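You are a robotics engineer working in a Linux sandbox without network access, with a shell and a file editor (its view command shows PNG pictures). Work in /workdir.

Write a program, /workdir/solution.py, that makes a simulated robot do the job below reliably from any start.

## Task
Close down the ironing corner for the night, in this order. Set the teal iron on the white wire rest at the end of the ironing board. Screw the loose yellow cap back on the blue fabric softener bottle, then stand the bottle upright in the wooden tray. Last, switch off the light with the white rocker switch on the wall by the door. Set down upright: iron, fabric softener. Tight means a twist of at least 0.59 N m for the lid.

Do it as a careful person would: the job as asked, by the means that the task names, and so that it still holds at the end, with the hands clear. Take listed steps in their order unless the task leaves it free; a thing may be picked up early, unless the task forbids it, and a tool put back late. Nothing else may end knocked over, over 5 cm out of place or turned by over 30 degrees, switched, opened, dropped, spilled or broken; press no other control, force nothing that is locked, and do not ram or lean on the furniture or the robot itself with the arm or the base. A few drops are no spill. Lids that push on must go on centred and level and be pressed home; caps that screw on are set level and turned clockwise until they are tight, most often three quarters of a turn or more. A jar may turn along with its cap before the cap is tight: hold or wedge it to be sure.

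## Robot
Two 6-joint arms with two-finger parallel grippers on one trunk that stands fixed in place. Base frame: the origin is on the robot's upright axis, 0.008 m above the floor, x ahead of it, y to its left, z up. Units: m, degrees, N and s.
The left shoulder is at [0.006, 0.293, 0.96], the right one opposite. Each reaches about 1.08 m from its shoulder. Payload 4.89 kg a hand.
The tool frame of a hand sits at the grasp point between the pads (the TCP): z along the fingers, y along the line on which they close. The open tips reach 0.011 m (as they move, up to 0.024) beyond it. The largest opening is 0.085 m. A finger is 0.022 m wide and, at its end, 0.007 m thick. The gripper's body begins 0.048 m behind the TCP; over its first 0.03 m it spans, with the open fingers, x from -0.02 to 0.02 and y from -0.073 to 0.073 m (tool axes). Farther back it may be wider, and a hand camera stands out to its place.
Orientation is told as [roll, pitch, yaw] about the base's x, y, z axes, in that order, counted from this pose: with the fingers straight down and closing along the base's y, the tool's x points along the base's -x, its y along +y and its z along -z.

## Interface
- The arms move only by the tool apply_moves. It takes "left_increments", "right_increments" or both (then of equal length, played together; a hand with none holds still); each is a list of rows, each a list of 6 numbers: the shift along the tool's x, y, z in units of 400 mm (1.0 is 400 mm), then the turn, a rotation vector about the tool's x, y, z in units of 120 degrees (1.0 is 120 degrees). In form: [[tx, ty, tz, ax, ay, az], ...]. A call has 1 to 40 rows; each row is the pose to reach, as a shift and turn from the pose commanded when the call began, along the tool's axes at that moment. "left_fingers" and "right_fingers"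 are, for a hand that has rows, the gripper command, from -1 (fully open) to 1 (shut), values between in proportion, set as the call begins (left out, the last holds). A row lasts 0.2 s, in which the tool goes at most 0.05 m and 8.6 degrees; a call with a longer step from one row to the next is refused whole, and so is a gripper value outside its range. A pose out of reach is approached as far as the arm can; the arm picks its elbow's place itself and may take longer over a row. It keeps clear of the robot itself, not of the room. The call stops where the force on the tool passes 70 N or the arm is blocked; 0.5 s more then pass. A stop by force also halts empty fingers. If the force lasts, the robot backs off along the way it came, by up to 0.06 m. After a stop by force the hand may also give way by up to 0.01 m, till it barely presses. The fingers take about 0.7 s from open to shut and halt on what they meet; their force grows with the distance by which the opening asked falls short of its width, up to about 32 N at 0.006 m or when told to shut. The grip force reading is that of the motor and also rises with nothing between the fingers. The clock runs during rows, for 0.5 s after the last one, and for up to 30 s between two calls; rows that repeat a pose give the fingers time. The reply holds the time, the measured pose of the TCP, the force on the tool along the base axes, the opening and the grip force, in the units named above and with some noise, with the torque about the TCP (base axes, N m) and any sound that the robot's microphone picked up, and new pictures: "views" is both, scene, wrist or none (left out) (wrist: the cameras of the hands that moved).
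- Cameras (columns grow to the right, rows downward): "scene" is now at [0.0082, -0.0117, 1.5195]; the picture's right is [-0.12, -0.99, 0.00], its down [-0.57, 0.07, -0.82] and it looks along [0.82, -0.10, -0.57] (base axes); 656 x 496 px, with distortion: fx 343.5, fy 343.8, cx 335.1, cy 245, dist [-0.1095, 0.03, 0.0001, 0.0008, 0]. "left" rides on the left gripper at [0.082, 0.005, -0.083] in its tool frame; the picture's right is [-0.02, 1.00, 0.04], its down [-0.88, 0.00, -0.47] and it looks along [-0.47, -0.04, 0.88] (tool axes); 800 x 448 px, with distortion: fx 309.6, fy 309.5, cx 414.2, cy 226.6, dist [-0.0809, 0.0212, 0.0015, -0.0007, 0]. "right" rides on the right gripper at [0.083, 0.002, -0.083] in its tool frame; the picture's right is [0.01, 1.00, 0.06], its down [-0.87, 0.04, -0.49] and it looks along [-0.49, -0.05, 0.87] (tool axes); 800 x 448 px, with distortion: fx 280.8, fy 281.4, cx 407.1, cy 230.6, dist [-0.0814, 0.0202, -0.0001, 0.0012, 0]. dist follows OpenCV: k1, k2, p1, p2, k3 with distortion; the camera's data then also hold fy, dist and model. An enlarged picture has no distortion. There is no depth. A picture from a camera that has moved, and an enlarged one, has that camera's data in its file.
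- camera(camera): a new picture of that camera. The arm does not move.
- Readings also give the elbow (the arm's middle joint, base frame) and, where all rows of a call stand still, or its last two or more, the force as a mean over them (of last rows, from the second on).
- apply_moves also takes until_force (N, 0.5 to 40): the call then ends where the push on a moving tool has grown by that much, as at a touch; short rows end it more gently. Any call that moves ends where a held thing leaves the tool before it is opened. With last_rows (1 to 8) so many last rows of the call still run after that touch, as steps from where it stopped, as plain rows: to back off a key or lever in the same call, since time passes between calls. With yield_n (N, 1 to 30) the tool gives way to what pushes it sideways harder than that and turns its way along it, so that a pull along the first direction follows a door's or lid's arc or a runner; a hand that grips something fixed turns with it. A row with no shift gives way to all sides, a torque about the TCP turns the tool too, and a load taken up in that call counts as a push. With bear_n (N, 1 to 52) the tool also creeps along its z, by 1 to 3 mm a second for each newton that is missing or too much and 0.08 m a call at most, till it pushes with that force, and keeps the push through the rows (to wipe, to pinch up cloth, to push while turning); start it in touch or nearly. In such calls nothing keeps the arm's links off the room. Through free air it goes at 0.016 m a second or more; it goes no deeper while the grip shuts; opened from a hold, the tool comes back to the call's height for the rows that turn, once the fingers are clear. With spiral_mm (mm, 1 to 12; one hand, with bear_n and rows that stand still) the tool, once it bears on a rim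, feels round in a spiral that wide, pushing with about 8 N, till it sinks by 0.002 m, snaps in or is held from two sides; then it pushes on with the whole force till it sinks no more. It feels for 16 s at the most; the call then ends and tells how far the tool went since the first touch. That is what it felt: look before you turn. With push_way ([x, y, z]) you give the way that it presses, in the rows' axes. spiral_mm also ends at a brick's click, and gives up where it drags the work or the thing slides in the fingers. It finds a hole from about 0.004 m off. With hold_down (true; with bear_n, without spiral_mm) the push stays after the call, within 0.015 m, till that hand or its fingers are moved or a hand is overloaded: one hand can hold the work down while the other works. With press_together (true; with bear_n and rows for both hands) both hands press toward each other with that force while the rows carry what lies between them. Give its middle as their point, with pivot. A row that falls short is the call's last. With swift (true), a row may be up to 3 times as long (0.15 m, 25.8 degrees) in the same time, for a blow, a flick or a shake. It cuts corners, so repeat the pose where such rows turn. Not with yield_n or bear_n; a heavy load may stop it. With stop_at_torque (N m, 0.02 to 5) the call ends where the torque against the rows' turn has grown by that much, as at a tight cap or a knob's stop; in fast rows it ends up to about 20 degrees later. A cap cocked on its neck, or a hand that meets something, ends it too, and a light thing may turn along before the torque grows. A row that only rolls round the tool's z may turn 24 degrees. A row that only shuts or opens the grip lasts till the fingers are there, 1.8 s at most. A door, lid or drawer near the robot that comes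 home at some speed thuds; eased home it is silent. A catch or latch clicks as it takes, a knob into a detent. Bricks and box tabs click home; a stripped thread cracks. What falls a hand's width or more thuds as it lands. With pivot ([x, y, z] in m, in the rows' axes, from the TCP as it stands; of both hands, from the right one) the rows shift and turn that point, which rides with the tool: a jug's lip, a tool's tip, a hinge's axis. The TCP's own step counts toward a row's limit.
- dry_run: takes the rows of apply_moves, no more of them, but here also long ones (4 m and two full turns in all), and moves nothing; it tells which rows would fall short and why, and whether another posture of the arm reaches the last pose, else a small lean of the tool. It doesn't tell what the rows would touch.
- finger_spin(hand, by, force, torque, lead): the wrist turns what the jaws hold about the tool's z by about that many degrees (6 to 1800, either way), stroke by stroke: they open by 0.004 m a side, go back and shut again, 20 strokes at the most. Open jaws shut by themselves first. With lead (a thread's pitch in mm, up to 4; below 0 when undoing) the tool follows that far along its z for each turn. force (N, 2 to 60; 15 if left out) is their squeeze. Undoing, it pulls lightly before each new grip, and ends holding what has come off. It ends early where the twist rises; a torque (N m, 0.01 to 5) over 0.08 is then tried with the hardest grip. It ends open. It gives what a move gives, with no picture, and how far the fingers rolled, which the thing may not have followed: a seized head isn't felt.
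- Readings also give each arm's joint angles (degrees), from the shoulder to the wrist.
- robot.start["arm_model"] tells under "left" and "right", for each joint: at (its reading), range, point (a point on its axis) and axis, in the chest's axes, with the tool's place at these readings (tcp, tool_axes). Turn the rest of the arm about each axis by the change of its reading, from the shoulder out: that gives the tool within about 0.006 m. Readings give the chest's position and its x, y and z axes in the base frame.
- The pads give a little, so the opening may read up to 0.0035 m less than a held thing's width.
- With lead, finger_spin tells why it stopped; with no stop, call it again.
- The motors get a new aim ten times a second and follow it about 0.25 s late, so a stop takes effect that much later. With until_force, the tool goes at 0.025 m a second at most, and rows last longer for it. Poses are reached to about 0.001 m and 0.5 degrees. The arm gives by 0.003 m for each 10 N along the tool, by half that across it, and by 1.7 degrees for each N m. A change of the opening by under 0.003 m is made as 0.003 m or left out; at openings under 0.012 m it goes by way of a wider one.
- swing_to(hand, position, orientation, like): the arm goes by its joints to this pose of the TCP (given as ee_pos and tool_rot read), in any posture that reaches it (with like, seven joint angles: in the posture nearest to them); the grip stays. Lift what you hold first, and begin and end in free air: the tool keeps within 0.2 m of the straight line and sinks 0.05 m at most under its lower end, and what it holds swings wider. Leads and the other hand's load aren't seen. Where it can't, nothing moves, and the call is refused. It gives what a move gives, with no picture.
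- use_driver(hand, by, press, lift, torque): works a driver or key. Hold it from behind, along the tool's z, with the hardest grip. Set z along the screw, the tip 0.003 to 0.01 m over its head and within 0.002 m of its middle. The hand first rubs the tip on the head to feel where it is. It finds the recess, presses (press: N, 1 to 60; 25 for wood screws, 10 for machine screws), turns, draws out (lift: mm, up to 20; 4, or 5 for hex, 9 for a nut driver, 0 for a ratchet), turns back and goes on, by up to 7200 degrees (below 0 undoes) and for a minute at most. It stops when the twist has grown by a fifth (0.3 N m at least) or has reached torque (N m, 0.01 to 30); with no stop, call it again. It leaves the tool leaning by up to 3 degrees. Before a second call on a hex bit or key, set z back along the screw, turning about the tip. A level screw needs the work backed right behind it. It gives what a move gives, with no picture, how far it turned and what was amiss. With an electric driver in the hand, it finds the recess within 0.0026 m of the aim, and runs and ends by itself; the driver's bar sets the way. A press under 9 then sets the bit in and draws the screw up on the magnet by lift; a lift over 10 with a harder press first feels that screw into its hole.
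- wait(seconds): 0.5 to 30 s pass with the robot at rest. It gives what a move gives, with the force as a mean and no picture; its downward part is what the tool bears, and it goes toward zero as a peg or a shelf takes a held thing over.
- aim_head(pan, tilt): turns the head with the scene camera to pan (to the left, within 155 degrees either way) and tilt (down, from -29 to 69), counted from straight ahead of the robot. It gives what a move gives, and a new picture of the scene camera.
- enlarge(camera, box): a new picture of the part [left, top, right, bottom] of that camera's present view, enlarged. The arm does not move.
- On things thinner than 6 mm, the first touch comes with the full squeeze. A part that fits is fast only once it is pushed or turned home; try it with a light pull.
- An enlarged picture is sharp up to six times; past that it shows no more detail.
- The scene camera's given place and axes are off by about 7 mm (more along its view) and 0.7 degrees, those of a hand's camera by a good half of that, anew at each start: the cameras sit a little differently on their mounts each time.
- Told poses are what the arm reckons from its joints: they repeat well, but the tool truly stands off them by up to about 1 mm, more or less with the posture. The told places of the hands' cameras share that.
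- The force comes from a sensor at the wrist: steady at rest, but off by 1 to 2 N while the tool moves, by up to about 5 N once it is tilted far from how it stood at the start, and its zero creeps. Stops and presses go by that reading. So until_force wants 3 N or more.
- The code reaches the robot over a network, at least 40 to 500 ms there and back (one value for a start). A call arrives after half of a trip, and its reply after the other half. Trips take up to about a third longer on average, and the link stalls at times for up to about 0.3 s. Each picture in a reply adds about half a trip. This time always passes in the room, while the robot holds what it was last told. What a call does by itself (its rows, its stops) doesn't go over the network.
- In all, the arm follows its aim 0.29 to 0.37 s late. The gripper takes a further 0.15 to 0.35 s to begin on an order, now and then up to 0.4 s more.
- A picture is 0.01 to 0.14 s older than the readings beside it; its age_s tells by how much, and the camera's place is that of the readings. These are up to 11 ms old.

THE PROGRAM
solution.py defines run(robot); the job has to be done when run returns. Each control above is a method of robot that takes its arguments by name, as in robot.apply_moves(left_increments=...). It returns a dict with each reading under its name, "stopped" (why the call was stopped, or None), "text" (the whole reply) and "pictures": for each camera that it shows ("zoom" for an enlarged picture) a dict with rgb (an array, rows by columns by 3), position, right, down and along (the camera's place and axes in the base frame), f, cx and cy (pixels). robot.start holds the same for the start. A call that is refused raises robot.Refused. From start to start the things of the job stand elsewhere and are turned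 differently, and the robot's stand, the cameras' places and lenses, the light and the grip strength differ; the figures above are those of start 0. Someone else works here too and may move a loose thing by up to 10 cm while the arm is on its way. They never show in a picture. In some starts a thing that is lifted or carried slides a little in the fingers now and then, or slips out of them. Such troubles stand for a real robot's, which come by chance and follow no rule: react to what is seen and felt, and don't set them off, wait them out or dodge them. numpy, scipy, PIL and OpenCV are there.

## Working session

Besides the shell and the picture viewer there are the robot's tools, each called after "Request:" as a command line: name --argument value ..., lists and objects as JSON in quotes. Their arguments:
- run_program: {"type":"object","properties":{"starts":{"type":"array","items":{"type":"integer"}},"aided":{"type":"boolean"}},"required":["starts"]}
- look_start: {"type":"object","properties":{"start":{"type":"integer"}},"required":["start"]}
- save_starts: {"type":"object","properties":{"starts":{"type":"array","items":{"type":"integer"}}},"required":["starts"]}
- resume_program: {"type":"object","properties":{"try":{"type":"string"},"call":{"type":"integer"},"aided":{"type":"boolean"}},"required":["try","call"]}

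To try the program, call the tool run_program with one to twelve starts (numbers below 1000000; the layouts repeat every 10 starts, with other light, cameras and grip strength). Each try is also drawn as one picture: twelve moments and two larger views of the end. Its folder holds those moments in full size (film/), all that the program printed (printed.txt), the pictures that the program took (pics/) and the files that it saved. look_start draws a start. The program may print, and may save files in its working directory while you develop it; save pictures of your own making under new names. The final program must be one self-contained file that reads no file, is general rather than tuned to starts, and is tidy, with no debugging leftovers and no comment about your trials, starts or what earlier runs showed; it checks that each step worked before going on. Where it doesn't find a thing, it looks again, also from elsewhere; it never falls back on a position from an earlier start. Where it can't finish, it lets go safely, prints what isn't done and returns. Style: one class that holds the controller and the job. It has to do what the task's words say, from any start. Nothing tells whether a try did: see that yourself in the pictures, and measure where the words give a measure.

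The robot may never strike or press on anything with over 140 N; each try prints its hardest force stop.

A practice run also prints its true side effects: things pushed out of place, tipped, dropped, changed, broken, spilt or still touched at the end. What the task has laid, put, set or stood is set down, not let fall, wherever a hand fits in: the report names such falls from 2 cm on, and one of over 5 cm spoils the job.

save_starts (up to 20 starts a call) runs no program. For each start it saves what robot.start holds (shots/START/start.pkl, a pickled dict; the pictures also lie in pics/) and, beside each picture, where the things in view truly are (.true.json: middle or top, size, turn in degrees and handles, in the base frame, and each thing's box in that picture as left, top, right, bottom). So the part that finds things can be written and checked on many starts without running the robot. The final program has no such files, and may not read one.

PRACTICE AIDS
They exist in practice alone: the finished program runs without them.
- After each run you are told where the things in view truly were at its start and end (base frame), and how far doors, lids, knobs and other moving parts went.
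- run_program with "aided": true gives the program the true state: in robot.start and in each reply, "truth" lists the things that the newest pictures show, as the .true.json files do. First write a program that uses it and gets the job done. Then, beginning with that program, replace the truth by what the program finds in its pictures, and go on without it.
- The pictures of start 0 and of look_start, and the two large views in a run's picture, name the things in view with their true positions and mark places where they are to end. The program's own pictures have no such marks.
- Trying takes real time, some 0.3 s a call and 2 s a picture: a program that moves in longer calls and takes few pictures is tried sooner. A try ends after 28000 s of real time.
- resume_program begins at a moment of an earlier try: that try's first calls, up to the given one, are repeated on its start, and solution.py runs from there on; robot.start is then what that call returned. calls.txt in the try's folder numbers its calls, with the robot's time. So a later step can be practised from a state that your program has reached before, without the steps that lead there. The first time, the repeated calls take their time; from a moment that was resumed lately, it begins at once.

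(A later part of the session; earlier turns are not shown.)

```bash
cd /workdir && cat parts/3_camera.py parts/4_things.py
```

```text
# ---------------------------------------------------------------- pictures

def colour_masks(rgb):
    """Which pixels have each thing's colour, once the picture's cast is taken out."""
    rgb = cv2.GaussianBlur(rgb.astype(np.float32), (0, 0), 0.7)
    coarse = rgb[::4, ::4].reshape(-1, 3) + 1
    pale = coarse[coarse.min(axis=1) >= np.percentile(coarse.min(axis=1), 75)]
    hue, strength, value = cv2.split(cv2.cvtColor(rgb / np.median(pale, axis=0), cv2.COLOR_RGB2HSV))
    chroma = strength * value
    yellow = (hue > 33) & (hue < 66) & (strength > 0.5) & (chroma + strength + np.minimum(hue - 41, 7) / 25 > 1.35)
    return {
        "iron": (hue > 160) & (hue < 204) & (strength > 0.17) & (chroma > 0.1),
        "bottle": (hue >= 204) & (hue < 245) & (strength > 0.45) & (chroma > 0.12),
        "cap": yellow,
        "tray": (hue > 24) & (hue < 50) & (strength > 0.36) & (chroma > 0.22) & ~yellow,
        "dark": (value < 0.3) & (chroma < 0.1),
    }


def make_view(camera, picture):
    """A picture with its lens and its camera's pose (right, down, along)."""
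    told = pose(picture["position"])
    axes = np.column_stack([picture["right"], picture["down"], picture["along"]])
    told[:3, :3] = Rotation.from_matrix(axes).as_matrix()
    rgb = np.ascontiguousarray(picture["rgb"], np.uint8)
    k1, k2, p1, p2, k3 = map(float, picture.get("dist", np.zeros(5)))
    squares = np.linspace(0, 4.5, 46)
    widest = squares[np.argmax(np.sqrt(squares) * np.polyval([k3, k2, k1, 1], squares))]
    return {
        "camera": camera,
        "rgb": rgb,
        "grey": np.log(cv2.cvtColor(rgb, cv2.COLOR_RGB2GRAY).astype(np.float32) + 10),
        "masks": colour_masks(rgb),
        "focal": np.array([picture["f"], picture.get("fy", picture["f"])], float),
        "centre": np.array([picture["cx"], picture["cy"]]) - 0.5,
        "lens": (k1, k2, k3, p1, p2, float(widest)),
        "told": told,
        "pose": told,
    }


def project(view, points):
    """Pixels and depths of points; points beside or behind the camera fall far outside."""
    local = (points - view["pose"][:3, 3]) @ view["pose"][:3, :3]
    depth = np.maximum(local[..., 2], 1e-3)
    x, y = local[..., 0] / depth, local[..., 1] / depth
    k1, k2, k3, p1, p2, widest = view["lens"]
    excess = np.sqrt(np.maximum((x * x + y * y) / widest, 1))
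    x, y = x / excess, y / excess
    square = x * x + y * y
    radial = 1 + square * (k1 + square * (k2 + square * k3))
    bent = np.stack([x * radial + 2 * p1 * x * y + p2 * (square + 2 * x * x),
                     y * radial + 2 * p2 * x * y + p1 * (square + 2 * y * y)], axis=-1)
    return bent * excess[..., None] * view["focal"] + view["centre"], depth


def sight_lines(view, pixels):
    """Unit directions of pixels in the camera's own axes."""
    flat = (np.reshape(pixels, (-1, 1, 2)) - view["centre"]) / view["focal"]
    dist = np.take(view["lens"], [0, 1, 3, 4, 2])
    flat = cv2.undistortPointsIter(flat, np.eye(3), dist, None, None, (cv2.TERM_CRITERIA_COUNT, 20, 0))
    return unit(np.column_stack([flat[:, 0], np.ones(len(flat))]))


def in_frame(view, pixels, border=2):
    rows, columns = view["rgb"].shape[:2]
    return np.all((pixels >= border) & (pixels < [columns - 1 - border, rows - 1 - border]), axis=-1)


def brightness(view, points):
    """Log brightness at points of any array shape, and which of them the view covers."""
    pixels = project(view, points)[0]
    return ndimage.map_coordinates(view["grey"], pixels.T[::-1], order=1, mode="nearest").T, in_frame(view, pixels)


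def match_features(views):
    """Features that two views both show: the two views' numbers and the two lines of sight."""
    sift = cv2.SIFT_create(1200, contrastThreshold=0.012)
    found = []
    for number, view in enumerate(views):
        keys, looks = sift.detectAndCompute(cv2.cvtColor(view["rgb"], cv2.COLOR_RGB2GRAY), None)
        if len(keys) > 10:
            lines = sight_lines(view, np.array([key.pt for key in keys]) - 0.25)
            found.append((number, lines, np.sqrt(looks / np.maximum(looks.sum(1, keepdims=True), 1))))
    numbers, lines = [], []
    for (one, lines1, looks1), (other, lines2, looks2) in itertools.combinations(found, 2):
        first, second = views[one]["told"], views[other]["told"]
        base = unit(second[:3, 3] - first[:3, 3])
        rays1, rays2 = lines1 @ first[:3, :3].T, lines2 @ second[:3, :3].T
        alike = looks1 @ looks2.T
        alike[np.abs(unit(np.cross(base, rays1)) @ rays2.T) > 0.06] = 0
        alike[(rays1 @ base)[:, None] < rays2 @ base] = 0
        best = alike.argmax(axis=1)
        runner_up, winner = np.partition(alike, -2, axis=1)[:, -2:].T
        sure = (alike.argmax(axis=0)[best] == np.arange(len(best))) & (1 - winner < 0.5 * (1 - runner_up))
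        if sure.sum() >= 8 and gap(first, second)[0] > 0.08:
            numbers += [(one, other)] * sure.sum()
            lines += zip(lines1[sure], lines2[best[sure]])
    return np.reshape(numbers, (-1, 2)).astype(int), np.reshape(lines, (-1, 2, 3))


def calibrate(views):
    """Corrections of the cameras' mounts that make the lines of sight of shared features meet."""
    numbers, lines = match_features(views)
    focal = np.array([min(view["focal"][0], 600) for view in views])[numbers[:, ::-1]]
    spread = np.array([[shift, shift, 2.5 * shift] + [np.radians(turn)] * 3 for shift, turn in MOUNT_SPREAD.values()])

    def mounts(values):
        return dict(zip(MOUNT_SPREAD, map(twist, values.reshape(-1, 6) * spread)))

    def misses(values, scale):
        mount = mounts(values)
        cameras = np.array([view["told"] @ mount[view["camera"]] for view in views])[numbers]
        rays = np.einsum("nkij,nkj->nki", cameras[..., :3, :3], lines)
        planes = np.cross(np.diff(cameras[..., :3, 3], axis=1), rays)
        noise = 0.4 * norm(norm(planes, axis=2) / focal, axis=1)
        return np.r_[values, softened(np.sum(planes[:, 0] * rays[:, 1], axis=1) / noise, scale)]

    values = np.zeros(spread.size)
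    for scale in (15, 4, 1):
        values = least_squares(misses, values, args=(scale,), max_nfev=12, ftol=1e-5).x
    return mounts(values)


# ---------------------------------------------------------------- the loose things

def loft(*sections):
    """Points (m) of level rings, each given by height, half length, half width (mm) and squareness."""
    return np.concatenate([CIRCLE / norm(CIRCLE, power, axis=1)[:, None] * [length, width, 0] + UP * height
                           for height, length, width, power in sections]) / 1000


def mirrored(*corners):
    """Points (m) of a shape from the corners (mm) of its one side."""
    return np.concatenate([corners, np.multiply(corners, [1, -1, 1])]) / 1000


# Each thing stands on its own x-y plane; x is its long way, on the iron from nose to heel.
COLOURED = {
    "iron": mirrored((-137, 2, 10), (-106, 14, 6), (-32, 33, 4), (14, 43, 4), (79, 51, 4), (134, 54, 7),
                     (140, 53, 42), (136, 27, 68), (40, 30, 75), (-100, 5, 66), (-42, 13, 148), (-31, 13, 148)),
    "bottle": loft((3, 53.5, 30, 2.8), (46, 54.7, 31, 2.8), (85, 50, 30, 2.6), (125, 54, 31, 2.6),
                   (165, 55, 31, 2.5), (191, 39, 27, 2.2), (235, 21, 21, 2)),
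    "cap": loft((0, 24, 24, 2), (34, 24, 24, 2), (36, 22, 22, 2)),
    "tray": loft((0, 121, 79, 40), (27, 121, 79, 40)),
}
SOLID = dict(
    COLOURED,
    iron=np.concatenate([COLOURED["iron"], mirrored((-140, 3, 0), (20, 50, 0), (140, 58, 0), (45, 15, 144), (125, 15, 135))]),
    bottle=np.concatenate([COLOURED["bottle"], loft((266, 25, 25, 2))])[::2],
)
CORE = {"iron": (0.04, 0.025), "bottle": (0.16, 0.028), "cap": (0.018, 0.017), "tray": (0.014, 0.04)}


def beyond_hull(points, cloud):
    """How far points lie outside the convex hull of a flat cloud (negative inside)."""
    corners = cloud[cv2.convexHull(cloud.astype(np.float32), returnPoints=False)[:, 0]]
    normals = unit(np.roll(corners, -1, axis=0) - corners) @ [[0, -1], [1, 0]]
    return (points @ normals.T - np.sum(corners * normals, axis=1)).max(axis=1)


def covered(view, points, margin=0.0):
    """Mask of the pixels that the points' convex hull covers, grown by a margin (m)."""
    grown = points[:, None] + margin * np.concatenate([np.eye(3), -np.eye(3)])
    pixels = np.clip(project(view, grown.reshape(-1, 3))[0], -3000, 3000)
    mask = np.zeros(view["rgb"].shape[:2], np.uint8)
    return cv2.fillConvexPoly(mask, cv2.convexHull(pixels.round().astype(np.int32)), 1) > 0


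def hiding(view, name):
    """Mask of the robot's dark parts and of the other things, which may stand before this one."""
    others = np.any([mask for key, mask in view["masks"].items() if key != name], axis=0)
    return cv2.dilate(cv2.erode(others.astype(np.uint8), None, iterations=2), None, iterations=5) > 0


def patch(view, name, points, margin):
    """The thing's colour near the points: its convex hull and the free pixels of its outline."""
    mask = view["masks"][name] & covered(view, points, margin)
    mask = cv2.morphologyEx(mask.astype(np.uint8), cv2.MORPH_OPEN, None)
    if mask.sum() < 40 or project(view, points.mean(axis=0))[1] < 0.05:
        return None
    edge = np.concatenate(cv2.findContours(mask, cv2.RETR_EXTERNAL, cv2.CHAIN_APPROX_NONE)[0])[:, 0]
    hull, hidden = cv2.fillConvexPoly(mask, cv2.convexHull(edge), 1) > 0, hiding(view, name)
    edge = edge[beyond_hull(edge, edge) > -1.3]
    edge = np.concatenate([edge[::len(edge) // 60 + 1], edge[(edge @ CIRCLE[:, :2].T).argmax(axis=0)]])
    edge = edge[in_frame(view, edge) & ~hidden[edge[:, 1], edge[:, 0]]]
    return {"view": view, "hull": hull, "hidden": hidden, "edge": edge} if len(edge) > 15 else None


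def patches(views, name, things, margin):
    points = np.concatenate([apply(thing["pose"], COLOURED[name] * thing["size"]) for thing in things])
    return [found for view in views for found in [patch(view, name, points, margin)] if found]


def overlaps(seen, name, thing):
    """For each patch, how well it and the thing's shape cover each other (0 to 1)."""
    points, shares = apply(thing["pose"], COLOURED[name] * thing["size"]), []
    for found in seen:
        shape = covered(found["view"], points)
        shares.append((shape & found["hull"]).sum() / (shape & ~found["hidden"] | found["hull"]).sum())
    return shares or [0.0]


def likely_spots(views, name, spots):
    """The few spots, best first, over which the views show a thick patch of the thing's colour."""
    height, radius = CORE[name]
    votes = np.zeros(len(spots))
    for view in views:
        pixels, depth = project(view, spots + UP * height)
        shown = in_frame(view, pixels)
        columns, rows = pixels[shown].round().astype(int).T
        inside = cv2.distanceTransform(view["masks"][name].astype(np.uint8), cv2.DIST_L2, 3)[rows, columns]
        against = (inside == 0) & ~hiding(view, name)[rows, columns]
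        votes[shown] += np.minimum(inside * depth[shown] / view["focal"][0] / radius, 1) - 0.3 * against
    for _ in range(3):
        if votes.max() > 0.5:
            near = norm(spots - spots[votes.argmax()], axis=1) < 0.8 * np.ptp(COLOURED[name][:, 0])
            yield spots[near & (votes > 0.8 * votes.max())].mean(axis=0)
            votes[near] = 0


def fit_outline(seen, name, start, spread, scale):
    """The pose and size near the start's that bring the thing's shape onto the patches' outlines.

    spread tells how far the shifts, the turns about the base's axes, the size, the length and the width may vary.
    """
    steps = np.diag(spread)[np.flatnonzero(spread)]
    origin = start["pose"][:3, 3]

    def state(values):
        change = values @ steps
        return {"pose": shifted(twist(change) @ shifted(start["pose"], -origin), origin),
                "size": start["size"] * (1 + change[6] + np.r_[change[7:], 0])}

    def misses(values):
        thing, result = state(values), [values]
        points = apply(thing["pose"], COLOURED[name] * thing["size"])
        for found in seen:
            pixels, depth = project(found["view"], points)
            pixel = depth.mean() / found["view"]["focal"][0]
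            noise = np.hypot(0.002 if found["view"]["camera"] == "scene" else 0.001, 0.7 * pixel)
            result.append(0.3 * softened((beyond_hull(found["edge"], pixels) + 0.7) * pixel / noise, scale))
        return np.concatenate(result)

    return state(least_squares(misses, np.zeros(len(steps)), max_nfev=20, ftol=1e-4).x)


def match_thing(views, name, starts, spread):
    """The best fit from these starts, or None where the views don't bear it out."""
    seen = patches(views, name, starts, 1.5 * CORE[name][1])
    fits = [fit_outline(seen, name, start, np.r_[spread[:6], 0, 0, 0], 8) for start in starts]
    thing = max(fits, key=lambda fit: np.mean(overlaps(seen, name, fit)))
    for margin, scale in ((0.015, 3), (0.006, 1.5)):
        thing = fit_outline(patches(views, name, [thing], margin), name, dict(thing, size=starts[0]["size"]), spread, scale)
    thing["match"] = np.median(overlaps(patches(views, name, [thing], CORE[name][1]), name, thing))
    return thing if thing["match"] > 0.7 else None


def find_thing(views, name, spots, size, spread):
    """The thing as it stands over one of the spots, or None."""
    turns = {"iron": range(0, 360, 45), "cap": [0]}.get(name, range(0, 180, 45))
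    for spot in likely_spots(views, name, spots):
        thing = match_thing(views, name, [{"pose": pose(spot, turn), "size": size} for turn in turns], spread)
        if thing:
            return thing
    return None
```

```bash
cd /workdir && cat parts/5_fixtures.py; sed -n 1,330p parts/6_job.py
```

```text
# ---------------------------------------------------------------- the wire rest and the switch

def stroke(start, end, light, dark):
    """Pairs of a light and a dark point along a line, each so far to its left (all in mm)."""
    way = np.subtract(end, start)
    line, left = np.linspace(start, end, int(norm(way) / 4) + 1), unit(np.array([-way[1], way[0]]))
    return np.stack([line + light * left, line + dark * left], axis=1) @ np.eye(2, 3) / 1000


def panel(half_width, half_height):
    corners = np.multiply([(1, 1), (-1, 1), (-1, -1), (1, -1), (1, 1)], (half_width, half_height))
    return np.concatenate([stroke(start, end, step, -step)
                           for start, end in zip(corners, corners[1:]) for step in (1, 2.5, 5)])


WIRES = ([((-61, -120), (-61, 120))] + [((-55, y), (55, y)) for y in (-100, -33, 33, 100)]
         + [((-35, 143 * side), (55, 150 * side)) for side in (-1, 1)])
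REST_PATTERN = np.concatenate([stroke(start, end, 0, side) for start, end in WIRES for side in (-8, -4, 4, 8)])
ROCKER_FACE = 0.008
SWITCH_PATTERN = np.concatenate([panel(35, 57)] + 2 * [panel(8, 14) + ROCKER_FACE * UP])


def search_pattern(views, pattern, planes, half_size, turns):
    """The pose, in one of the planes and at one of the turns, at which the views show the pattern best."""
    step, best = 0.003, (-np.inf, None)
    grid = np.mgrid[-half_size[0]:half_size[0]:step, -half_size[1]:half_size[1]:step, 0:1].T[0].astype(np.float32)
    middle = int(norm(pattern, axis=-1).max() / step) + 2
    for plane in planes:
        relief = np.zeros(grid.shape[:2], np.float32)
        for view in views:
            grey, shown = brightness(view, apply(plane, grid))
            relief += np.tanh((grey - cv2.GaussianBlur(grey, (0, 0), 2)) / 0.03) * shown
        for turn in turns:
            kernel = np.zeros((2 * middle + 1,) * 2, np.float32)
            cells = np.round(apply(pose(heading=turn), pattern) / step).astype(int) + middle
            np.add.at(kernel, (cells[..., 1], cells[..., 0]), [1, -1])
            _, score, _, (column, row) = cv2.minMaxLoc(cv2.filter2D(relief, -1, kernel))
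            if score > best[0]:
                best = score, plane @ pose(grid[row, column], turn)
    return best[1]


def fit_pattern(views, pattern, start, turn=0.0):
    """The pattern's exact pose near the start, or None unless it is clearly seen from two places."""
    def placed(values):
        return shifted(start @ pose(heading=turn * values[3]), 0.004 * values[:3])

    def contrast(view, values, soft):
        grey, shown = brightness(view, apply(placed(values), pattern))
        return np.mean(np.tanh((grey[:, 0] - grey[:, 1]) / soft) * shown[:, 0])

    values = minimize(lambda values: -sum(contrast(view, values, 0.2) for view in views), np.zeros(4),
                      method="Nelder-Mead", options={"initial_simplex": np.eye(5, 4), "xatol": 0.03, "maxfev": 200}).x
    eyes = [view["pose"][:3, 3] for view in views if contrast(view, values, 0.05) > 0.45]
    return placed(values) if eyes and norm(np.ptp(eyes, axis=0)) > 0.08 else None


# ---------------------------------------------------------------- the job

# Hand poses as position, heading and pitch; the last of each hand is where it waits.
LOOKOUTS = {
    "left": [((0.42, 0.25, 1.30), -70, 85), ((0.48, 0.14, 1.29), 60, 80), ((0.48, 0.26, 1.30), 135, 95),
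             ((0.50, 0.28, 1.29), -10, 55), ((0.33, 0.32, 1.45), 0, 90)],
    "right": [((0.36, -0.16, 1.31), 45, 80), ((0.36, -0.10, 1.31), 150, 90), ((0.42, -0.04, 1.30), 55, 55),
              ((0.35, -0.13, 1.34), -50, 85), ((0.32, -0.22, 1.46), -10, 75)],
}
PARKED = {hand: hand_pose(*places[-1]) for hand, places in LOOKOUTS.items()}
WORKSPACE = np.mgrid[0.2:1.2:0.02, -0.7:0.8:0.02, 0.75:1.02:0.02].reshape(3, -1).T

# The board's frame lies over the middle of the rest, level with the board's top, with x along the board.
BOARD_BOXES = [((0.06, -0.19, -0.04), (1.2, 0.19, 0)), ((-0.065, -0.155, -0.03), (0.06, 0.155, -0.019))]
WALL_BOXES = [((-3, -3, -1), (3, 3, 0.003)), ((-3, -3, -1), (-0.1, 3, 0.025)), ((-3, 0.2, -1), (-0.22, 0.36, 0.08))]
BOARD_SPOTS = np.mgrid[-0.06:1.2:0.01, -0.2:0.21:0.01, 0:1].reshape(3, -1).T
REST_DROP, WIRE_DROP, TRAY_FLOOR, NECK_TOP, CAP_SEAT = 0.019, 0.021, 0.006, 0.263, 0.231

GRIP_WIDTH = {"iron": 0.029, "bottle": 0.046, "cap": 0.049, "body": 0.064}
SET_DOWN_FORCE = {"iron": 14, "bottle": 10, "cap": 4}
STAND_OFF = 0.1
BLOCKED = 100.0


class IroningCorner:
    """Controls the robot and closes down the ironing corner."""

    def __init__(self, robot):
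        self.robot = robot
        self.state = robot.start
        self.aim = {hand: self.measured(hand) for hand in HANDS}
        self.held = {hand: None for hand in HANDS}
        self.mounts = {camera: np.eye(4) for camera in MOUNT_SPREAD}
        self.boxes = [(np.eye(4), (-0.08, -0.1, 0), (0.1, 0.1, 1.62))]
        self.walls = [(np.eye(4), (-1, -2, 0), (-0.35, 2, 3))]
        self.things = {}
        self.board = self.switch = self.head_view = None
        self.surveys = 0
        self.cap_tight = self.light_off = False
        self.survey_views = [self.view_of(camera, picture) for camera, picture in robot.start["pictures"].items()]

    # ------------------------------------------------------------ moving

    def call(self, control, **arguments):
        reply = getattr(self.robot, control)(**arguments)
        if "left_ee_pos" in reply:
            self.state = reply
        return reply

    def measured(self, hand):
        turn = Rotation.from_euler("xyz", self.state[hand + "_tool_rot"], degrees=True)
        return twist(np.r_[self.state[hand + "_ee_pos"], turn.as_rotvec()]) @ pose(nod=180)

    def width(self, hand):
        return self.state[hand + "_grip_width"]

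    def settle(self, hand):
        """Lets the arm come to rest and takes the commanded pose anew from the readings."""
        self.call("wait", seconds=0.5)
        self.aim[hand] = self.measured(hand)

    def play(self, hand, tools, **options):
        """Goes through the tool poses; gives the reason if the robot stopped early."""
        for part in np.array_split(tools, (len(tools) + 21) // 22):
            steps = inv(self.aim[hand]) @ part
            turns = Rotation.from_matrix(steps[:, :3, :3]).as_rotvec(degrees=True)
            rows = np.column_stack([steps[:, :3, 3] / 0.4, turns / 120]).round(6).tolist()
            stopped = self.call("apply_moves", **{hand + "_increments": rows}, **options)["stopped"]
            self.aim[hand] = part[-1]
            distance, angle = gap(self.aim[hand], self.measured(hand))
            if stopped or distance > 0.025 or angle > 6:
                self.settle(hand)
                return stopped or "it fell short"
        return None

    def move(self, hand, *corners):
        """Moves through free air."""
        for corner in corners:
            if not np.allclose(corner, self.aim[hand], atol=3e-4):
                stopped = self.play(hand, leg(hand, self.aim[hand], corner, 0.015 if self.held[hand] else 0.03))
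                self.check_hold(hand)
                if stopped:
                    raise RuntimeError(f"the {hand} arm stopped ({stopped})")

    def feel(self, hand, goal, force):
        """Moves slowly toward the goal; tells whether it met something on the way."""
        stopped = self.play(hand, leg(hand, self.aim[hand], goal, 0.004), until_force=force)
        self.check_hold(hand)
        return bool(stopped)

    def grip(self, hand, opening):
        self.play(hand, np.array([self.aim[hand]] * 2), **{hand + "_fingers": 1 - 2 * opening / FULL_OPENING})

    def check_hold(self, hand):
        held = self.held[hand]
        if held:
            self.things[held["name"]]["pose"] = self.aim[hand] @ held["pose"]
            if self.width(hand) < 0.5 * held["width"]:
                self.held[hand] = None
                raise RuntimeError(f"the {held['name']} slipped out of the fingers")

    # ------------------------------------------------------------ planning

    def balls(self, hand, tools, opening):
        """Joint angles, and centres and radii of the balls that wrap the arm, for a stack of tool poses."""
        joints, corners = arm_posture(hand, tools)
        (links, link_radii), (fingers, finger_radii) = link_balls(corners), hand_balls(opening)
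        return joints, np.concatenate([links, apply(tools, fingers)], axis=1), np.r_[link_radii, finger_radii]

    def body(self, name):
        return SOLID[name] * self.things[name]["size"]

    def crowding(self, points, radii, ignore, boxes=(), placed=None):
        """For each thing and box, the cost of each set of balls being near it; placed supposes other poses."""
        poses = {name: thing["pose"] for name, thing in self.things.items()} | (placed or {})
        distances = [body_distance(apply(inv(poses[name]), points), self.body(name)) for name in poses if name not in ignore]
        distances += [box_distance(apply(inv(frame), points), low, high) for frame, low, high in boxes]
        return [tightness((distance - radii).min(axis=-1)) for distance in distances]

    def troubles(self, hand, tools, ignore=None, other=None, placed=None):
        """What each tool pose costs, a row for the arm's posture and for each obstacle to the arm or its load."""
        held = self.held[hand]
        joints, centres, radii = self.balls(hand, tools, self.width(hand))
        spare = np.minimum(joints - JOINT_RANGE[0], JOINT_RANGE[1] - joints).min(axis=1)
        rows = [2 * np.maximum(1 - spare / 25, 0) ** 2 + BLOCKED * (spare < 0)]
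        rows += self.crowding(centres, radii, [held["name"] if held else ignore], self.boxes + self.walls, placed)
        if held:
            load = apply(tools @ held["pose"], self.body(held["name"]))
            rows += self.crowding(load, -0.004, [held["name"]], self.walls)
        partner = HANDS[hand == "left"]
        _, others, other_radii = self.balls(partner, (self.aim[partner] if other is None else other)[None], FULL_OPENING)
        apart = (cdist(centres.reshape(-1, 3), others[0]) - other_radii).min(axis=1).reshape(len(tools), -1)
        return np.array(rows + [tightness((apart - radii).min(axis=1))])

    def cost(self, hand, tools, ignore=None, **supposed):
        """How awkward and tight each tool pose is; BLOCKED or more where it can't be."""
        return self.troubles(hand, tools.reshape(-1, 4, 4), ignore, **supposed).sum(axis=0).reshape(tools.shape[:-2])

    def reach_cost(self, hand, tools, name, **supposed):
        """The cost of coming at the named thing along the fingers."""
        return np.max([self.cost(hand, backed(tools, share * STAND_OFF), name, **supposed) for share in (0, 0.5, 1)], axis=0)

    def route(self, hand, goal):
        """Corners of the best way to a pose: an empty hand goes over the things, a load stays low."""
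        start, held = self.aim[hand], self.held[hand]
        level = 0 if self.board is None else self.board[2, 3]
        if held:
            level += start[2, 3] - apply(start @ held["pose"], self.body(held["name"]))[:, 2].min()
        options = []
        for rank, lift in enumerate((0.025, 0.055, 0.1, 0.19, 0.29) if held else (0.36, 0.44, 0.28, 0)):
            first, last = (shifted(end, max(level + lift - end[2, 3], 0) * UP) for end in (start, goal))
            across = leg(hand, first, last, 0.01)
            middle = across[(len(across) - 1) // 2]
            options.append((0.4 * rank, [first, last, goal]))
            places = [first[:3, 3], last[:3, 3], *(middle[:3, 3] + 0.11 * CIRCLE[::4])]
            options += [(0.4 * rank + 0.5, [first, shifted(turned, place - turned[:3, 3]), last, goal])
                        for turned in (middle, first, last) for place in places]
        ends = np.array([start, goal])
        at_ends = np.minimum(self.troubles(hand, ends), [np.inf, BLOCKED / 5])
        lowest, best = BLOCKED / 2, None
        for effort, corners in sorted(options, key=lambda option: option[0]):
            if effort < lowest:
                tools = np.concatenate([leg(hand, *pair, 0.02) for pair in zip([start] + corners, corners)])
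                excused = (at_ends[:, None] * (cdist(tools[:, :3, 3], ends[:, :3, 3]) < 0.06)).max(axis=2)
                effort += np.maximum(self.troubles(hand, tools) - excused, 0).sum(axis=0).max()
                if effort < lowest:
                    lowest, best = effort, corners
        if best is None:
            raise RuntimeError(f"the {hand} arm has no free way")
        return best

    def travel(self, hand, goal):
        if not np.allclose(goal, self.aim[hand], atol=0.005):
            self.move(hand, *self.route(hand, goal))

    def park(self):
        for hand in sorted(HANDS, key=lambda side: -self.aim[side][2, 3]):
            self.travel(hand, PARKED[hand])

    def grasps(self, name):
        """Tool poses, in the thing's frame, by which it can be carried, and how much each is disliked."""
        scale = self.things[name]["size"][2]
        if name == "iron":
            heading, pitch, lean = combinations((0, 180), (75, 90, 105, 120), (-24, -12, 0, 12, 24))
            return hand_pose(np.array([0.01, 0, 0.124]) * scale, heading, pitch, lean), abs(pitch - 90) / 20 + abs(lean) / 8
        if name == "bottle":
            heading, pitch = combinations(range(0, 360, 15), (35, 50, 70, 90))
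            return hand_pose(0.248 * scale * UP, heading, pitch), abs(pitch - 70) / 100
        heading, = combinations(range(0, 360, 15))
        return hand_pose(0.026 * scale * UP, heading), 0 * heading

    def holds(self):
        """Tool poses, in the bottle's frame, that hold its body across its flat sides."""
        heading, pitch = combinations((0, 180), (20, 30, 40))
        return pose(heading=heading) @ hand_pose(np.array([-0.018, 0, 0.145]) * self.things["bottle"]["size"], 0, pitch)

    def plan_move(self, name, goals, dislikes):
        """The hand, the grasp and the goal with which the thing is best moved."""
        grasps, awkward = self.grasps(name)
        picks, places = self.things[name]["pose"] @ grasps, goals[:, None] @ grasps
        dislikes = dislikes + sum(self.crowding(apply(goals, self.body(name)), -0.004, [name, "tray"], self.walls))
        totals = []
        for hand in HANDS:
            roll = [arm_posture(hand, tools.reshape(-1, 4, 4))[0][:, 5].reshape(tools.shape[:-2]) for tools in (picks, places)]
            totals.append(awkward + dislikes[:, None] + abs(roll[1] - roll[0]) / 200 + (roll[1] / 150) ** 2
                          + self.reach_cost(hand, picks, name) + self.reach_cost(hand, places, name))
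        hand, goal, grasp = np.unravel_index(np.argmin(totals), np.shape(totals))
        if np.min(totals) >= BLOCKED:
            raise RuntimeError(f"no hand can bring the {name} to its place")
        return HANDS[hand], grasps[grasp], goals[goal]

    def capping_costs(self, spots):
        """For each pose of the bottle and each hold of the right hand, the cost of capping it there."""
        scale = self.things["bottle"]["size"][2]
        holds = spots[:, None] @ self.holds()
        necks = apply(spots, (CAP_SEAT + 0.026) * scale * UP)
        rough = (self.reach_cost("right", holds, "bottle")
                 + self.reach_cost("left", hand_pose(necks, 0), "bottle")[:, None]
                 + sum(self.crowding(apply(spots, self.body("bottle")), -0.004, ["bottle"]))[:, None])
        costs = np.full(rough.shape, np.inf)
        picks = self.things["cap"]["pose"] @ self.grasps("cap")[0]
        for spot, hold in zip(*np.unravel_index(np.argsort(rough, axis=None)[:80], rough.shape)):
            supposed = {"other": holds[spot, hold], "placed": {"bottle": spots[spot]}}
            turning = self.cost("left", hand_pose(necks[spot], np.arange(-90, 61, 30)), "bottle", **supposed)
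            costs[spot, hold] = rough[spot, hold] + turning.max() + self.reach_cost("left", picks, "cap", **supposed).min()
        return costs

    # ------------------------------------------------------------ looking

    def view_of(self, camera, picture):
        """The picture as a view, with the mount corrected and the arms masked out."""
        view = make_view(camera, picture)
        view["pose"] = view["told"] @ self.mounts[camera]
        arms = np.zeros(view["grey"].shape, np.uint8)
        for hand in HANDS:
            centres, radii = link_balls(arm_posture(hand, self.measured(hand)[None])[1])
            for pixel, depth, radius in zip(*project(view, centres[0]), radii):
                if depth > 2 * radius:
                    cv2.circle(arms, tuple(map(int, pixel)), int(radius / depth * view["focal"][0]), 1, -1)
        for name, mask in view["masks"].items():
            mask[arms > 0] = name == "dark"
        if camera == "scene" and "dist" in picture:
            self.head_view = view
        return view

    def look(self, hand):
        self.call("wait", seconds=0.5)
        return self.view_of(hand, self.call("camera", camera=hand)["pictures"][hand])

    def turn_head(self, pan, tilt):
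        return self.view_of("scene", self.call("aim_head", pan=float(pan), tilt=float(tilt))["pictures"]["scene"])

    def zoom(self, points):
        """An enlarged view of the points from the head."""
        pixels = np.clip(project(self.head_view, points)[0], 20, np.array(self.head_view["grey"].shape[::-1]) - 20)
        box = np.r_[pixels.min(axis=0) - 20, pixels.max(axis=0) + 20].astype(int).tolist()
        return self.view_of("scene", self.call("enlarge", camera="scene", box=box)["pictures"]["zoom"])

    def overview(self):
        return self.zoom(np.concatenate([apply(thing["pose"], self.body(name)) for name, thing in self.things.items()]))

    def observe(self, views):
        """Brings the standing things up to date; gives how far each one that was seen has moved."""
        moved = {}
        carried = [held["name"] for held in self.held.values() if held]
        for name, known in self.things.items():
            if name in carried:
                continue
            turn = float(name != "cap")
            thing = match_thing(views, name, [known], [0.005, 0.005, 0.002, 0, 0, 0.05 * turn, 0, 0, 0])
            if not thing or thing["match"] < 0.82:
                found = find_thing(views, name, apply(self.board, BOARD_SPOTS), known["size"], [0.05, 0.05, 0.004, 0, 0, turn, 0, 0, 0])
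                if found and found["match"] > (thing["match"] + 0.04 if thing else 0):
                    thing = found
            if thing:
                moved[name] = norm(apply(thing["pose"], SOLID[name] * turn) - apply(known["pose"], SOLID[name] * turn), axis=1).max()
                self.things[name] = thing
        return moved

    def side_views(self, hand, name, count):
        """Views of a thing that the hand takes from different sides."""
        heading, pitch = combinations(range(0, 360, 20), (50, 70))
        centre = self.things[name]["pose"][:3, 3]
        tools = backed(hand_pose([*centre[:2], self.board[2, 3] + 0.24], heading, pitch), 0.14)
        costs, views = self.cost(hand, tools) + abs(arm_posture(hand, tools)[0][:, 5]) / 200, []
        costs += (pitch == (70 if name == "bottle" else 50))
        while len(views) < count and costs.min() < BLOCKED:
            best = costs.argmin()
            self.travel(hand, tools[best])
            views.append(self.look(hand))
            costs[np.cos(np.radians(heading - heading[best])) > 0.4] = BLOCKED
        return views

    def check_scene(self, name, hand=None):
        """Looks at the things, from elsewhere too if the named one doesn't show; gives the largest change."""
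        views = [self.look(hand)] if hand else []
        moved = self.observe(views + [self.overview()])
        for scout in HANDS:
            if name not in moved and not any(self.held.values()):
                self.park()
                self.observe([self.overview()] + self.side_views(scout, name, 2)) 
                moved = dict.fromkeys(self.observe([self.overview(), self.look(scout)]), 1.0)
        if name not in moved:
            raise RuntimeError(f"the {name} isn't to be seen")
        return max(moved.values())

    # ------------------------------------------------------------ handling

    def take(self, name, plan, width):
        """Grasps a thing as the plan says, planning anew whenever things have moved; gives the plan."""
        for _ in range(4):
            hand, grasp, goal = plan()
            self.travel(hand, backed(self.things[name]["pose"] @ grasp, STAND_OFF))
            self.settle(hand)
            if self.check_scene(name, hand) > 0.015:
                continue
            tool = self.things[name]["pose"] @ grasp
            self.move(hand, backed(tool, 0.06))
            if self.feel(hand, tool, 8):
                self.move(hand, backed(tool, STAND_OFF))
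                continue
            self.grip(hand, 0)
            if abs(self.width(hand) - width * self.things[name]["size"][1]) < 0.008:
                self.held[hand] = {"name": name, "pose": inv(grasp), "width": self.width(hand), "from": tool}
                return hand, goal
            self.release(hand)
        raise RuntimeError(f"the {name} can't be grasped")
```

```bash
cd /workdir && sed -n '331,$p' parts/6_job.py; cat dev/debug_tail.py dev/build.sh
```

```text
    def release(self, hand):
        self.held[hand] = None
        self.grip(hand, FULL_OPENING)
        self.move(hand, backed(self.aim[hand], STAND_OFF))

    def put(self, hand, tool):
        """Carries the held thing over to where the tool pose puts it, and lets go once it stands."""
        self.travel(hand, shifted(tool, 0.02 * UP))
        name = self.held[hand]["name"]
        if not self.feel(hand, shifted(tool, -0.015 * UP), SET_DOWN_FORCE[name]):
            raise RuntimeError(f"nothing bears the {name}")
        self.release(hand)

    def relocate(self, name, goals):
        """Moves a thing to the best of its goals, which are worked out anew as things move."""
        hand, goal = self.take(name, lambda: self.plan_move(name, *goals()), GRIP_WIDTH[name])
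        self.put(hand, goal @ inv(self.held[hand]["pose"]))
        self.things[name]["pose"] = goal
        self.check_scene(name, hand)

    def let_go(self):
        """Sets down what is held where it was taken, and clears the hands."""
        for hand in HANDS:
            try:
                held = self.held[hand]
                if held and gap(self.aim[hand], held["from"])[0] > 0.008:
                    self.put(hand, held["from"])
                elif held or self.width(hand) < 0.08:
                    self.release(hand)
                self.travel(hand, PARKED[hand])
            except (RuntimeError, self.robot.Refused) as trouble:
                print(f"While clearing the {hand} hand: {trouble}.")

    # ------------------------------------------------------------ the steps

    def survey(self):
        """Looks round, calibrates the cameras and finds the things, the board and the switch."""
        aside = (0, 1, -1)[self.surveys % 3]
        self.surveys += 1
        views = self.survey_views
        for hand, places in LOOKOUTS.items():
            for position, heading, pitch in places:
                self.travel(hand, hand_pose(np.add(position, [0, 0.03 * aside, 0]), heading - 20 * abs(aside), pitch - 10 * aside))
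                views.append(self.look(hand))
        views.append(self.turn_head(20 * aside, 40))
        self.mounts = calibrate(views)
        for view in views:
            view["pose"] = view["told"] @ self.mounts[view["camera"]]
        found = {name: find_thing(views, name, WORKSPACE, np.ones(3),
                                  [0.05, 0.05, 0.05, 0, 0, name != "cap", *((0, 0.1, 0.1) if name == "tray" else (0.03, 0, 0))])
                 for name in COLOURED}
        if not all(found.values()):
            raise RuntimeError("the " + " and the ".join(name for name in found if not found[name]) + " isn't to be seen")
        foot = np.mean([thing["pose"][:3, 3] for thing in found.values()], axis=0)
        rough = search_pattern(views, REST_PATTERN, [pose((0.65, 0, foot[2] - WIRE_DROP))], (0.55, 0.7), range(0, 360, 3))
        rest = fit_pattern(views, REST_PATTERN, rough, turn=1.5)
        if rest is None or box_distance(apply(inv(rest), foot), *BOARD_BOXES[0]) > 0.05:
            raise RuntimeError("the wire rest isn't to be seen")
        board = shifted(rest, WIRE_DROP * UP)
        facing = board @ pose(heading=0 if inv(board)[1, 3] > 0 else 180)
        walls = [facing @ pose((0, -distance, 0.33), lean=-90) for distance in np.arange(0.2, 0.6, 0.008)]
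        rough = search_pattern([view for view in views if view["camera"] != "left"], SWITCH_PATTERN, walls, (0.55, 0.2), [0])
        views.append(self.zoom(apply(rough, SWITCH_PATTERN[:, 0])))
        self.switch = fit_pattern(views, SWITCH_PATTERN, rough)
        if self.switch is None:
            raise RuntimeError("the switch isn't to be seen")
        self.board, self.things = board, found
        self.boxes += [(board, *box) for box in BOARD_BOXES]
        self.walls += [(self.switch, *box) for box in WALL_BOXES]
        if aside:
            self.turn_head(0, 40)

    def rest_iron(self):
        self.relocate("iron", lambda: (self.board @ pose((-0.008, 0, -REST_DROP), np.array([-90, 90])), np.zeros(2)))

    def work_spots(self):
        """Free places on the board where both hands get at the bottle, with their costs."""
        x, y, heading = combinations(np.arange(0.15, 0.5, 0.035), np.arange(-0.105, 0.11, 0.035), range(0, 180, 15))
        spots = self.board @ pose(np.column_stack([x, y, 0 * x]), heading)
        costs = self.capping_costs(spots).min(axis=1)
        best = np.argsort(costs)[:8]
        return np.concatenate([spots[best], spots[best] @ pose(heading=180)]), np.tile(costs[best], 2)

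    def plan_hold(self):
        costs = self.capping_costs(self.things["bottle"]["pose"][None])[0]
        if costs.min() >= BLOCKED:
            raise RuntimeError("the hands don't both get at the bottle")
        return "right", self.holds()[costs.argmin()], None

    def plan_cap(self):
        grasps = self.grasps("cap")[0]
        picks = self.things["cap"]["pose"] @ grasps
        costs = self.reach_cost("left", picks, "cap") + (arm_posture("left", picks)[0][:, 5] / 150) ** 2
        if costs.min() >= BLOCKED:
            raise RuntimeError("the left hand doesn't get at the cap")
        return "left", grasps[costs.argmin()], None

    def close_bottle(self):
        self.park()
        self.check_scene("bottle")
        if self.capping_costs(self.things["bottle"]["pose"][None]).min() > self.work_spots()[1].min() + 1.5:
            self.relocate("bottle", self.work_spots)
            self.park()
        self.take("bottle", self.plan_hold, GRIP_WIDTH["body"])
        views = self.side_views("left", "bottle", 2)
        bottle = match_thing(views, "bottle", [self.things["bottle"]], [0.004, 0.004, 0.002, 0.02, 0.02, 0.05, 0, 0, 0])
        if not bottle:
            raise RuntimeError("the bottle's neck isn't to be seen")
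        self.things["bottle"] = bottle
        hand, _ = self.take("cap", self.plan_cap, GRIP_WIDTH["cap"])
        over = apply(bottle["pose"], NECK_TOP * bottle["size"] * UP) + 0.025 * UP
        tools = pose(over, np.arange(0, 360, 15)) @ inv(self.held[hand]["pose"])
        self.travel(hand, tools[np.argmin(self.cost(hand, tools) + (arm_posture(hand, tools)[0][:, 5] / 100) ** 2)])
        self.screw_cap(hand)
        self.release("right")
        self.park()

    def screw_cap(self, hand):
        rim = self.aim[hand][2, 3] - 0.025
        self.look(hand)
        self.feel(hand, shifted(self.aim[hand], -0.06 * UP), 4)
        self.play(hand, np.array([self.aim[hand]] * 5), bear_n=10, spiral_mm=6)
        self.settle(hand)
        if rim - self.aim[hand][2, 3] < 0.02:
            self.move(hand, shifted(self.aim[hand], (rim + 0.025 - self.aim[hand][2, 3]) * UP))
            raise RuntimeError("the cap doesn't go over the neck")
        self.held[hand] = None
        reply = self.call("finger_spin", hand=hand, by=900, force=15, torque=0.8, lead=3)
        self.settle(hand)
        self.release(hand)
        self.cap_tight = "torque asked" in (reply["stopped"] or "")
        if not self.cap_tight:
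            raise RuntimeError("the cap doesn't get tight")
        del self.things["cap"]

    def tray_spots(self):
        x, heading = combinations((0, -0.025, 0.025), (0, 15, -15, 180, 165, 195))
        return self.things["tray"]["pose"] @ pose(np.column_stack([x, 0 * x, 0 * x + TRAY_FLOOR]), heading), 30 * abs(x) + (heading % 180 > 0)

    def stow_bottle(self):
        self.check_scene("tray")
        self.relocate("bottle", self.tray_spots)

    def switch_off(self):
        self.park()
        lit = self.overview()["rgb"].mean()
        hand = "right"
        self.grip(hand, 0)
        for across, down in ((0, 0.009), (0, 0.014), (0, -0.02)):
            turn, pitch = combinations((0, 10, 20, -10), (25, 35))
            tools = hand_pose(apply(self.switch, (across, down, ROCKER_FACE)), yaw_of(self.switch) - 90 + turn, pitch) @ pose((0.011, 0, -0.024))
            out = self.switch[:3, 2]
            tool = tools[np.argmin(self.cost(hand, shifted(tools, 0.08 * out)) + abs(turn) / 30 + pitch / 20)]
            self.travel(hand, shifted(tool, 0.08 * out))
            self.settle(hand)
            self.move(hand, shifted(tool, 0.025 * out))
            self.feel(hand, shifted(tool, -0.02 * out), 12)
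            self.move(hand, shifted(tool, 0.08 * out))
            self.light_off = self.overview()["rgb"].mean() < 0.5 * lit
            if self.light_off:
                break
        self.grip(hand, FULL_OPENING)
        self.park()

    # ------------------------------------------------------------ the whole

    def iron_rests(self):
        x, y, z = apply(inv(self.board), self.things["iron"]["pose"][:3, 3])
        return abs(x) < 0.035 and abs(y) < 0.06 and abs(z + REST_DROP) < 0.008

    def bottle_in_tray(self):
        tray, bottle = self.things["tray"], self.things["bottle"]
        points = apply(inv(tray["pose"]) @ bottle["pose"], self.body("bottle"))
        return np.all(np.abs(points[:, :2]) < self.body("tray").max(axis=0)[:2] - 0.004)

    def open_steps(self):
        known = self.board is not None
        steps = [
            ("find the things", known, self.survey),
            ("set the iron on the wire rest", known and self.iron_rests(), self.rest_iron),
            ("screw the cap on the bottle", self.cap_tight, self.close_bottle),
            ("stand the bottle in the tray", known and self.bottle_in_tray(), self.stow_bottle),
            ("switch off the light", self.light_off, self.switch_off),
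        ]
        return [(words, step) for words, done, step in steps if not done]

    def run(self):
        for _ in range(7):
            if not self.open_steps():
                break
            words, step = self.open_steps()[0]
            try:
                step()
            except (RuntimeError, self.robot.Refused) as trouble:
                print(f"Trying to {words}: {trouble}.")
                self.let_go()
        left = [words for words, _ in self.open_steps()]
        print("Not done: " + "; ".join(left) + "." if left else "The ironing corner is closed down.")


def run(robot):
    IroningCorner(robot).run()


# ---- development only
import time as _t, pickle as _p, traceback as _tb
_N={'iron':'iron','bottle':'fabric softener','cap':'lid','tray':'guest amenity tray'}
class _Proxy:
    def __init__(s,robot):
        s._r=robot;s.start=robot.start;s.Refused=robot.Refused;s.log=[('start',{},s.slim(robot.start))];s.T={};s.n=0;s.note(robot.start)
    def slim(s,r):
        r=dict(r);r['pictures']={k:dict(p,rgb=cv2.imencode('.png',np.asarray(p['rgb'],np.uint8))[1]) for k,p in (r.get('pictures') or {}).items()};return r
    def note(s,r):
        t=r.get('truth')
        for x in ((t['things'] if isinstance(t,dict) else t) or []):
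            o=s.T.get(x['name']);s.T[x['name']]=x
            if o and x['name'] in _N.values() and 'centre' in x and 'centre' in o and (norm(np.subtract(x['centre'],o['centre']))>0.004 or abs(x.get('tilt',0)-o.get('tilt',0))>2):
                print('      TRUE',x['name'],o['centre'],'->',x['centre'],'yaw',o.get('yaw'),x.get('yaw'),'tilt',x.get('tilt'))
    def __getattr__(s,name):
        def f(**k):
            s.n+=1
            try: r=getattr(s._r,name)(**k)
            except s.Refused as e:
                s.log.append((name,k,str(e)));print('   #',s.n,'REFUSED',e);raise
            s.log.append((name,k,s.slim(r)));s.note(r)
            h=k.get('hand') or ('left' if 'left_increments' in k else 'right')
            extra={a:b for a,b in r.items() if not a.startswith(('left','right','chest','head','pict','truth','text','time','stopp'))}
            if name in('camera','enlarge'): return r
            if r.get('stopped') or extra or name=='finger_spin' or (name=='apply_moves' and len(k)>1):
                print('   #',s.n,r.get('time_s'),h,{a:b for a,b in k.items() if 'incr' not in a},r.get(h+'_ee_pos'),'F',r.get(h+'_ft_force'),'w',r.get(h+'_grip_width'),(r.get('stopped') or '')[:110],extra or '')
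            return r
        return f
def _report(job,px,tag):
    out=[]
    for n,th in job.things.items():
        t=px.T.get(_N[n])
        if t:
            c=np.array(t.get('centre',t.get('top')),float);B=job.body(n);e=apply(th['pose'],UP*B[:,2].max()/2);e[2]=apply(th['pose'],B)[:,2].min()
            c[2]=t['foot_top_z'][0] if 'foot_top_z' in t else c[2]-.006
            out.append(f"{n} {((e-c)*1000).round(1)} {0 if n=='cap' else (yaw_of(th['pose'])-t['yaw']+90)%(360 if n=='iron' else 180)-90:.0f}d m{th.get('match',0):.2f}")
        else: out.append(f"{n} {(apply(inv(job.board),th['pose'][:3,3])*1000).round()} {yaw_of(inv(job.board)@th['pose']):.0f}d t{tilt_of(th['pose']):.0f} m{th.get('match',0):.2f}")
    print('     ',tag,' | '.join(out))
def _instrument(job,px):
    def wrap(name):
        f=getattr(job,name)
        def g(*a,**k):
            t0=_t.process_time()
            if name not in('observe','plan_move'): print(' >',name,[x for x in a if isinstance(x,str)],'call',px.n)
            r=f(*a,**k)
            if name=='observe': _report(job,px,f"#{px.n} "+' '.join(f'{n}:{d*1000:.0f}' for n,d in r.items()))
            if name=='survey': _report(job,px,str({n:t['size'].round(3).tolist()[:2] for n,t in job.things.items()}))
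            if name=='plan_move':
                B=inv(job.board);print('      plan',a[0],r[0],'grasp',Rotation.from_matrix((B@job.things[a[0]]['pose']@r[1])[:3,:3]).as_euler('ZXY',degrees=True).round(),'goal',(B@r[2])[:3,3].round(3),round(yaw_of(B@r[2])),f'{_t.process_time()-t0:.1f}s')
            return r
        setattr(job,name,g)
    for n in ('survey','rest_iron','close_bottle','screw_cap','stow_bottle','switch_off','take','put','let_go','observe','plan_move','side_views','check_load','right_cap','right_thing'):
        if hasattr(job,n): wrap(n)
def run(robot):
    np.set_printoptions(precision=3,suppress=True,linewidth=200)
    px=_Proxy(robot);t0=_t.process_time()
    try:
        job=IroningCorner(px);_instrument(job,px);px.job=job;globals()['_job']=job
        if '_hook' in globals(): _hook(job,px)
        job.run()
    finally:
        print('cpu',round(_t.process_time()-t0),'calls',px.n,'pictures',sum(len(r['pictures']) for _,_,r in px.log if isinstance(r,dict)))
        if not getattr(robot,'offline',False): _p.dump(px.log,open('log.pkl','wb'))
#!/bin/bash
cd /workdir
if [ "$1" = final ]; then cat parts/[0-8]*.py > solution.py; else cat parts/[0-8]*.py dev/debug_tail.py $1 > solution.py; fi
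python3 -m py_compile solution.py && wc -l solution.py
```

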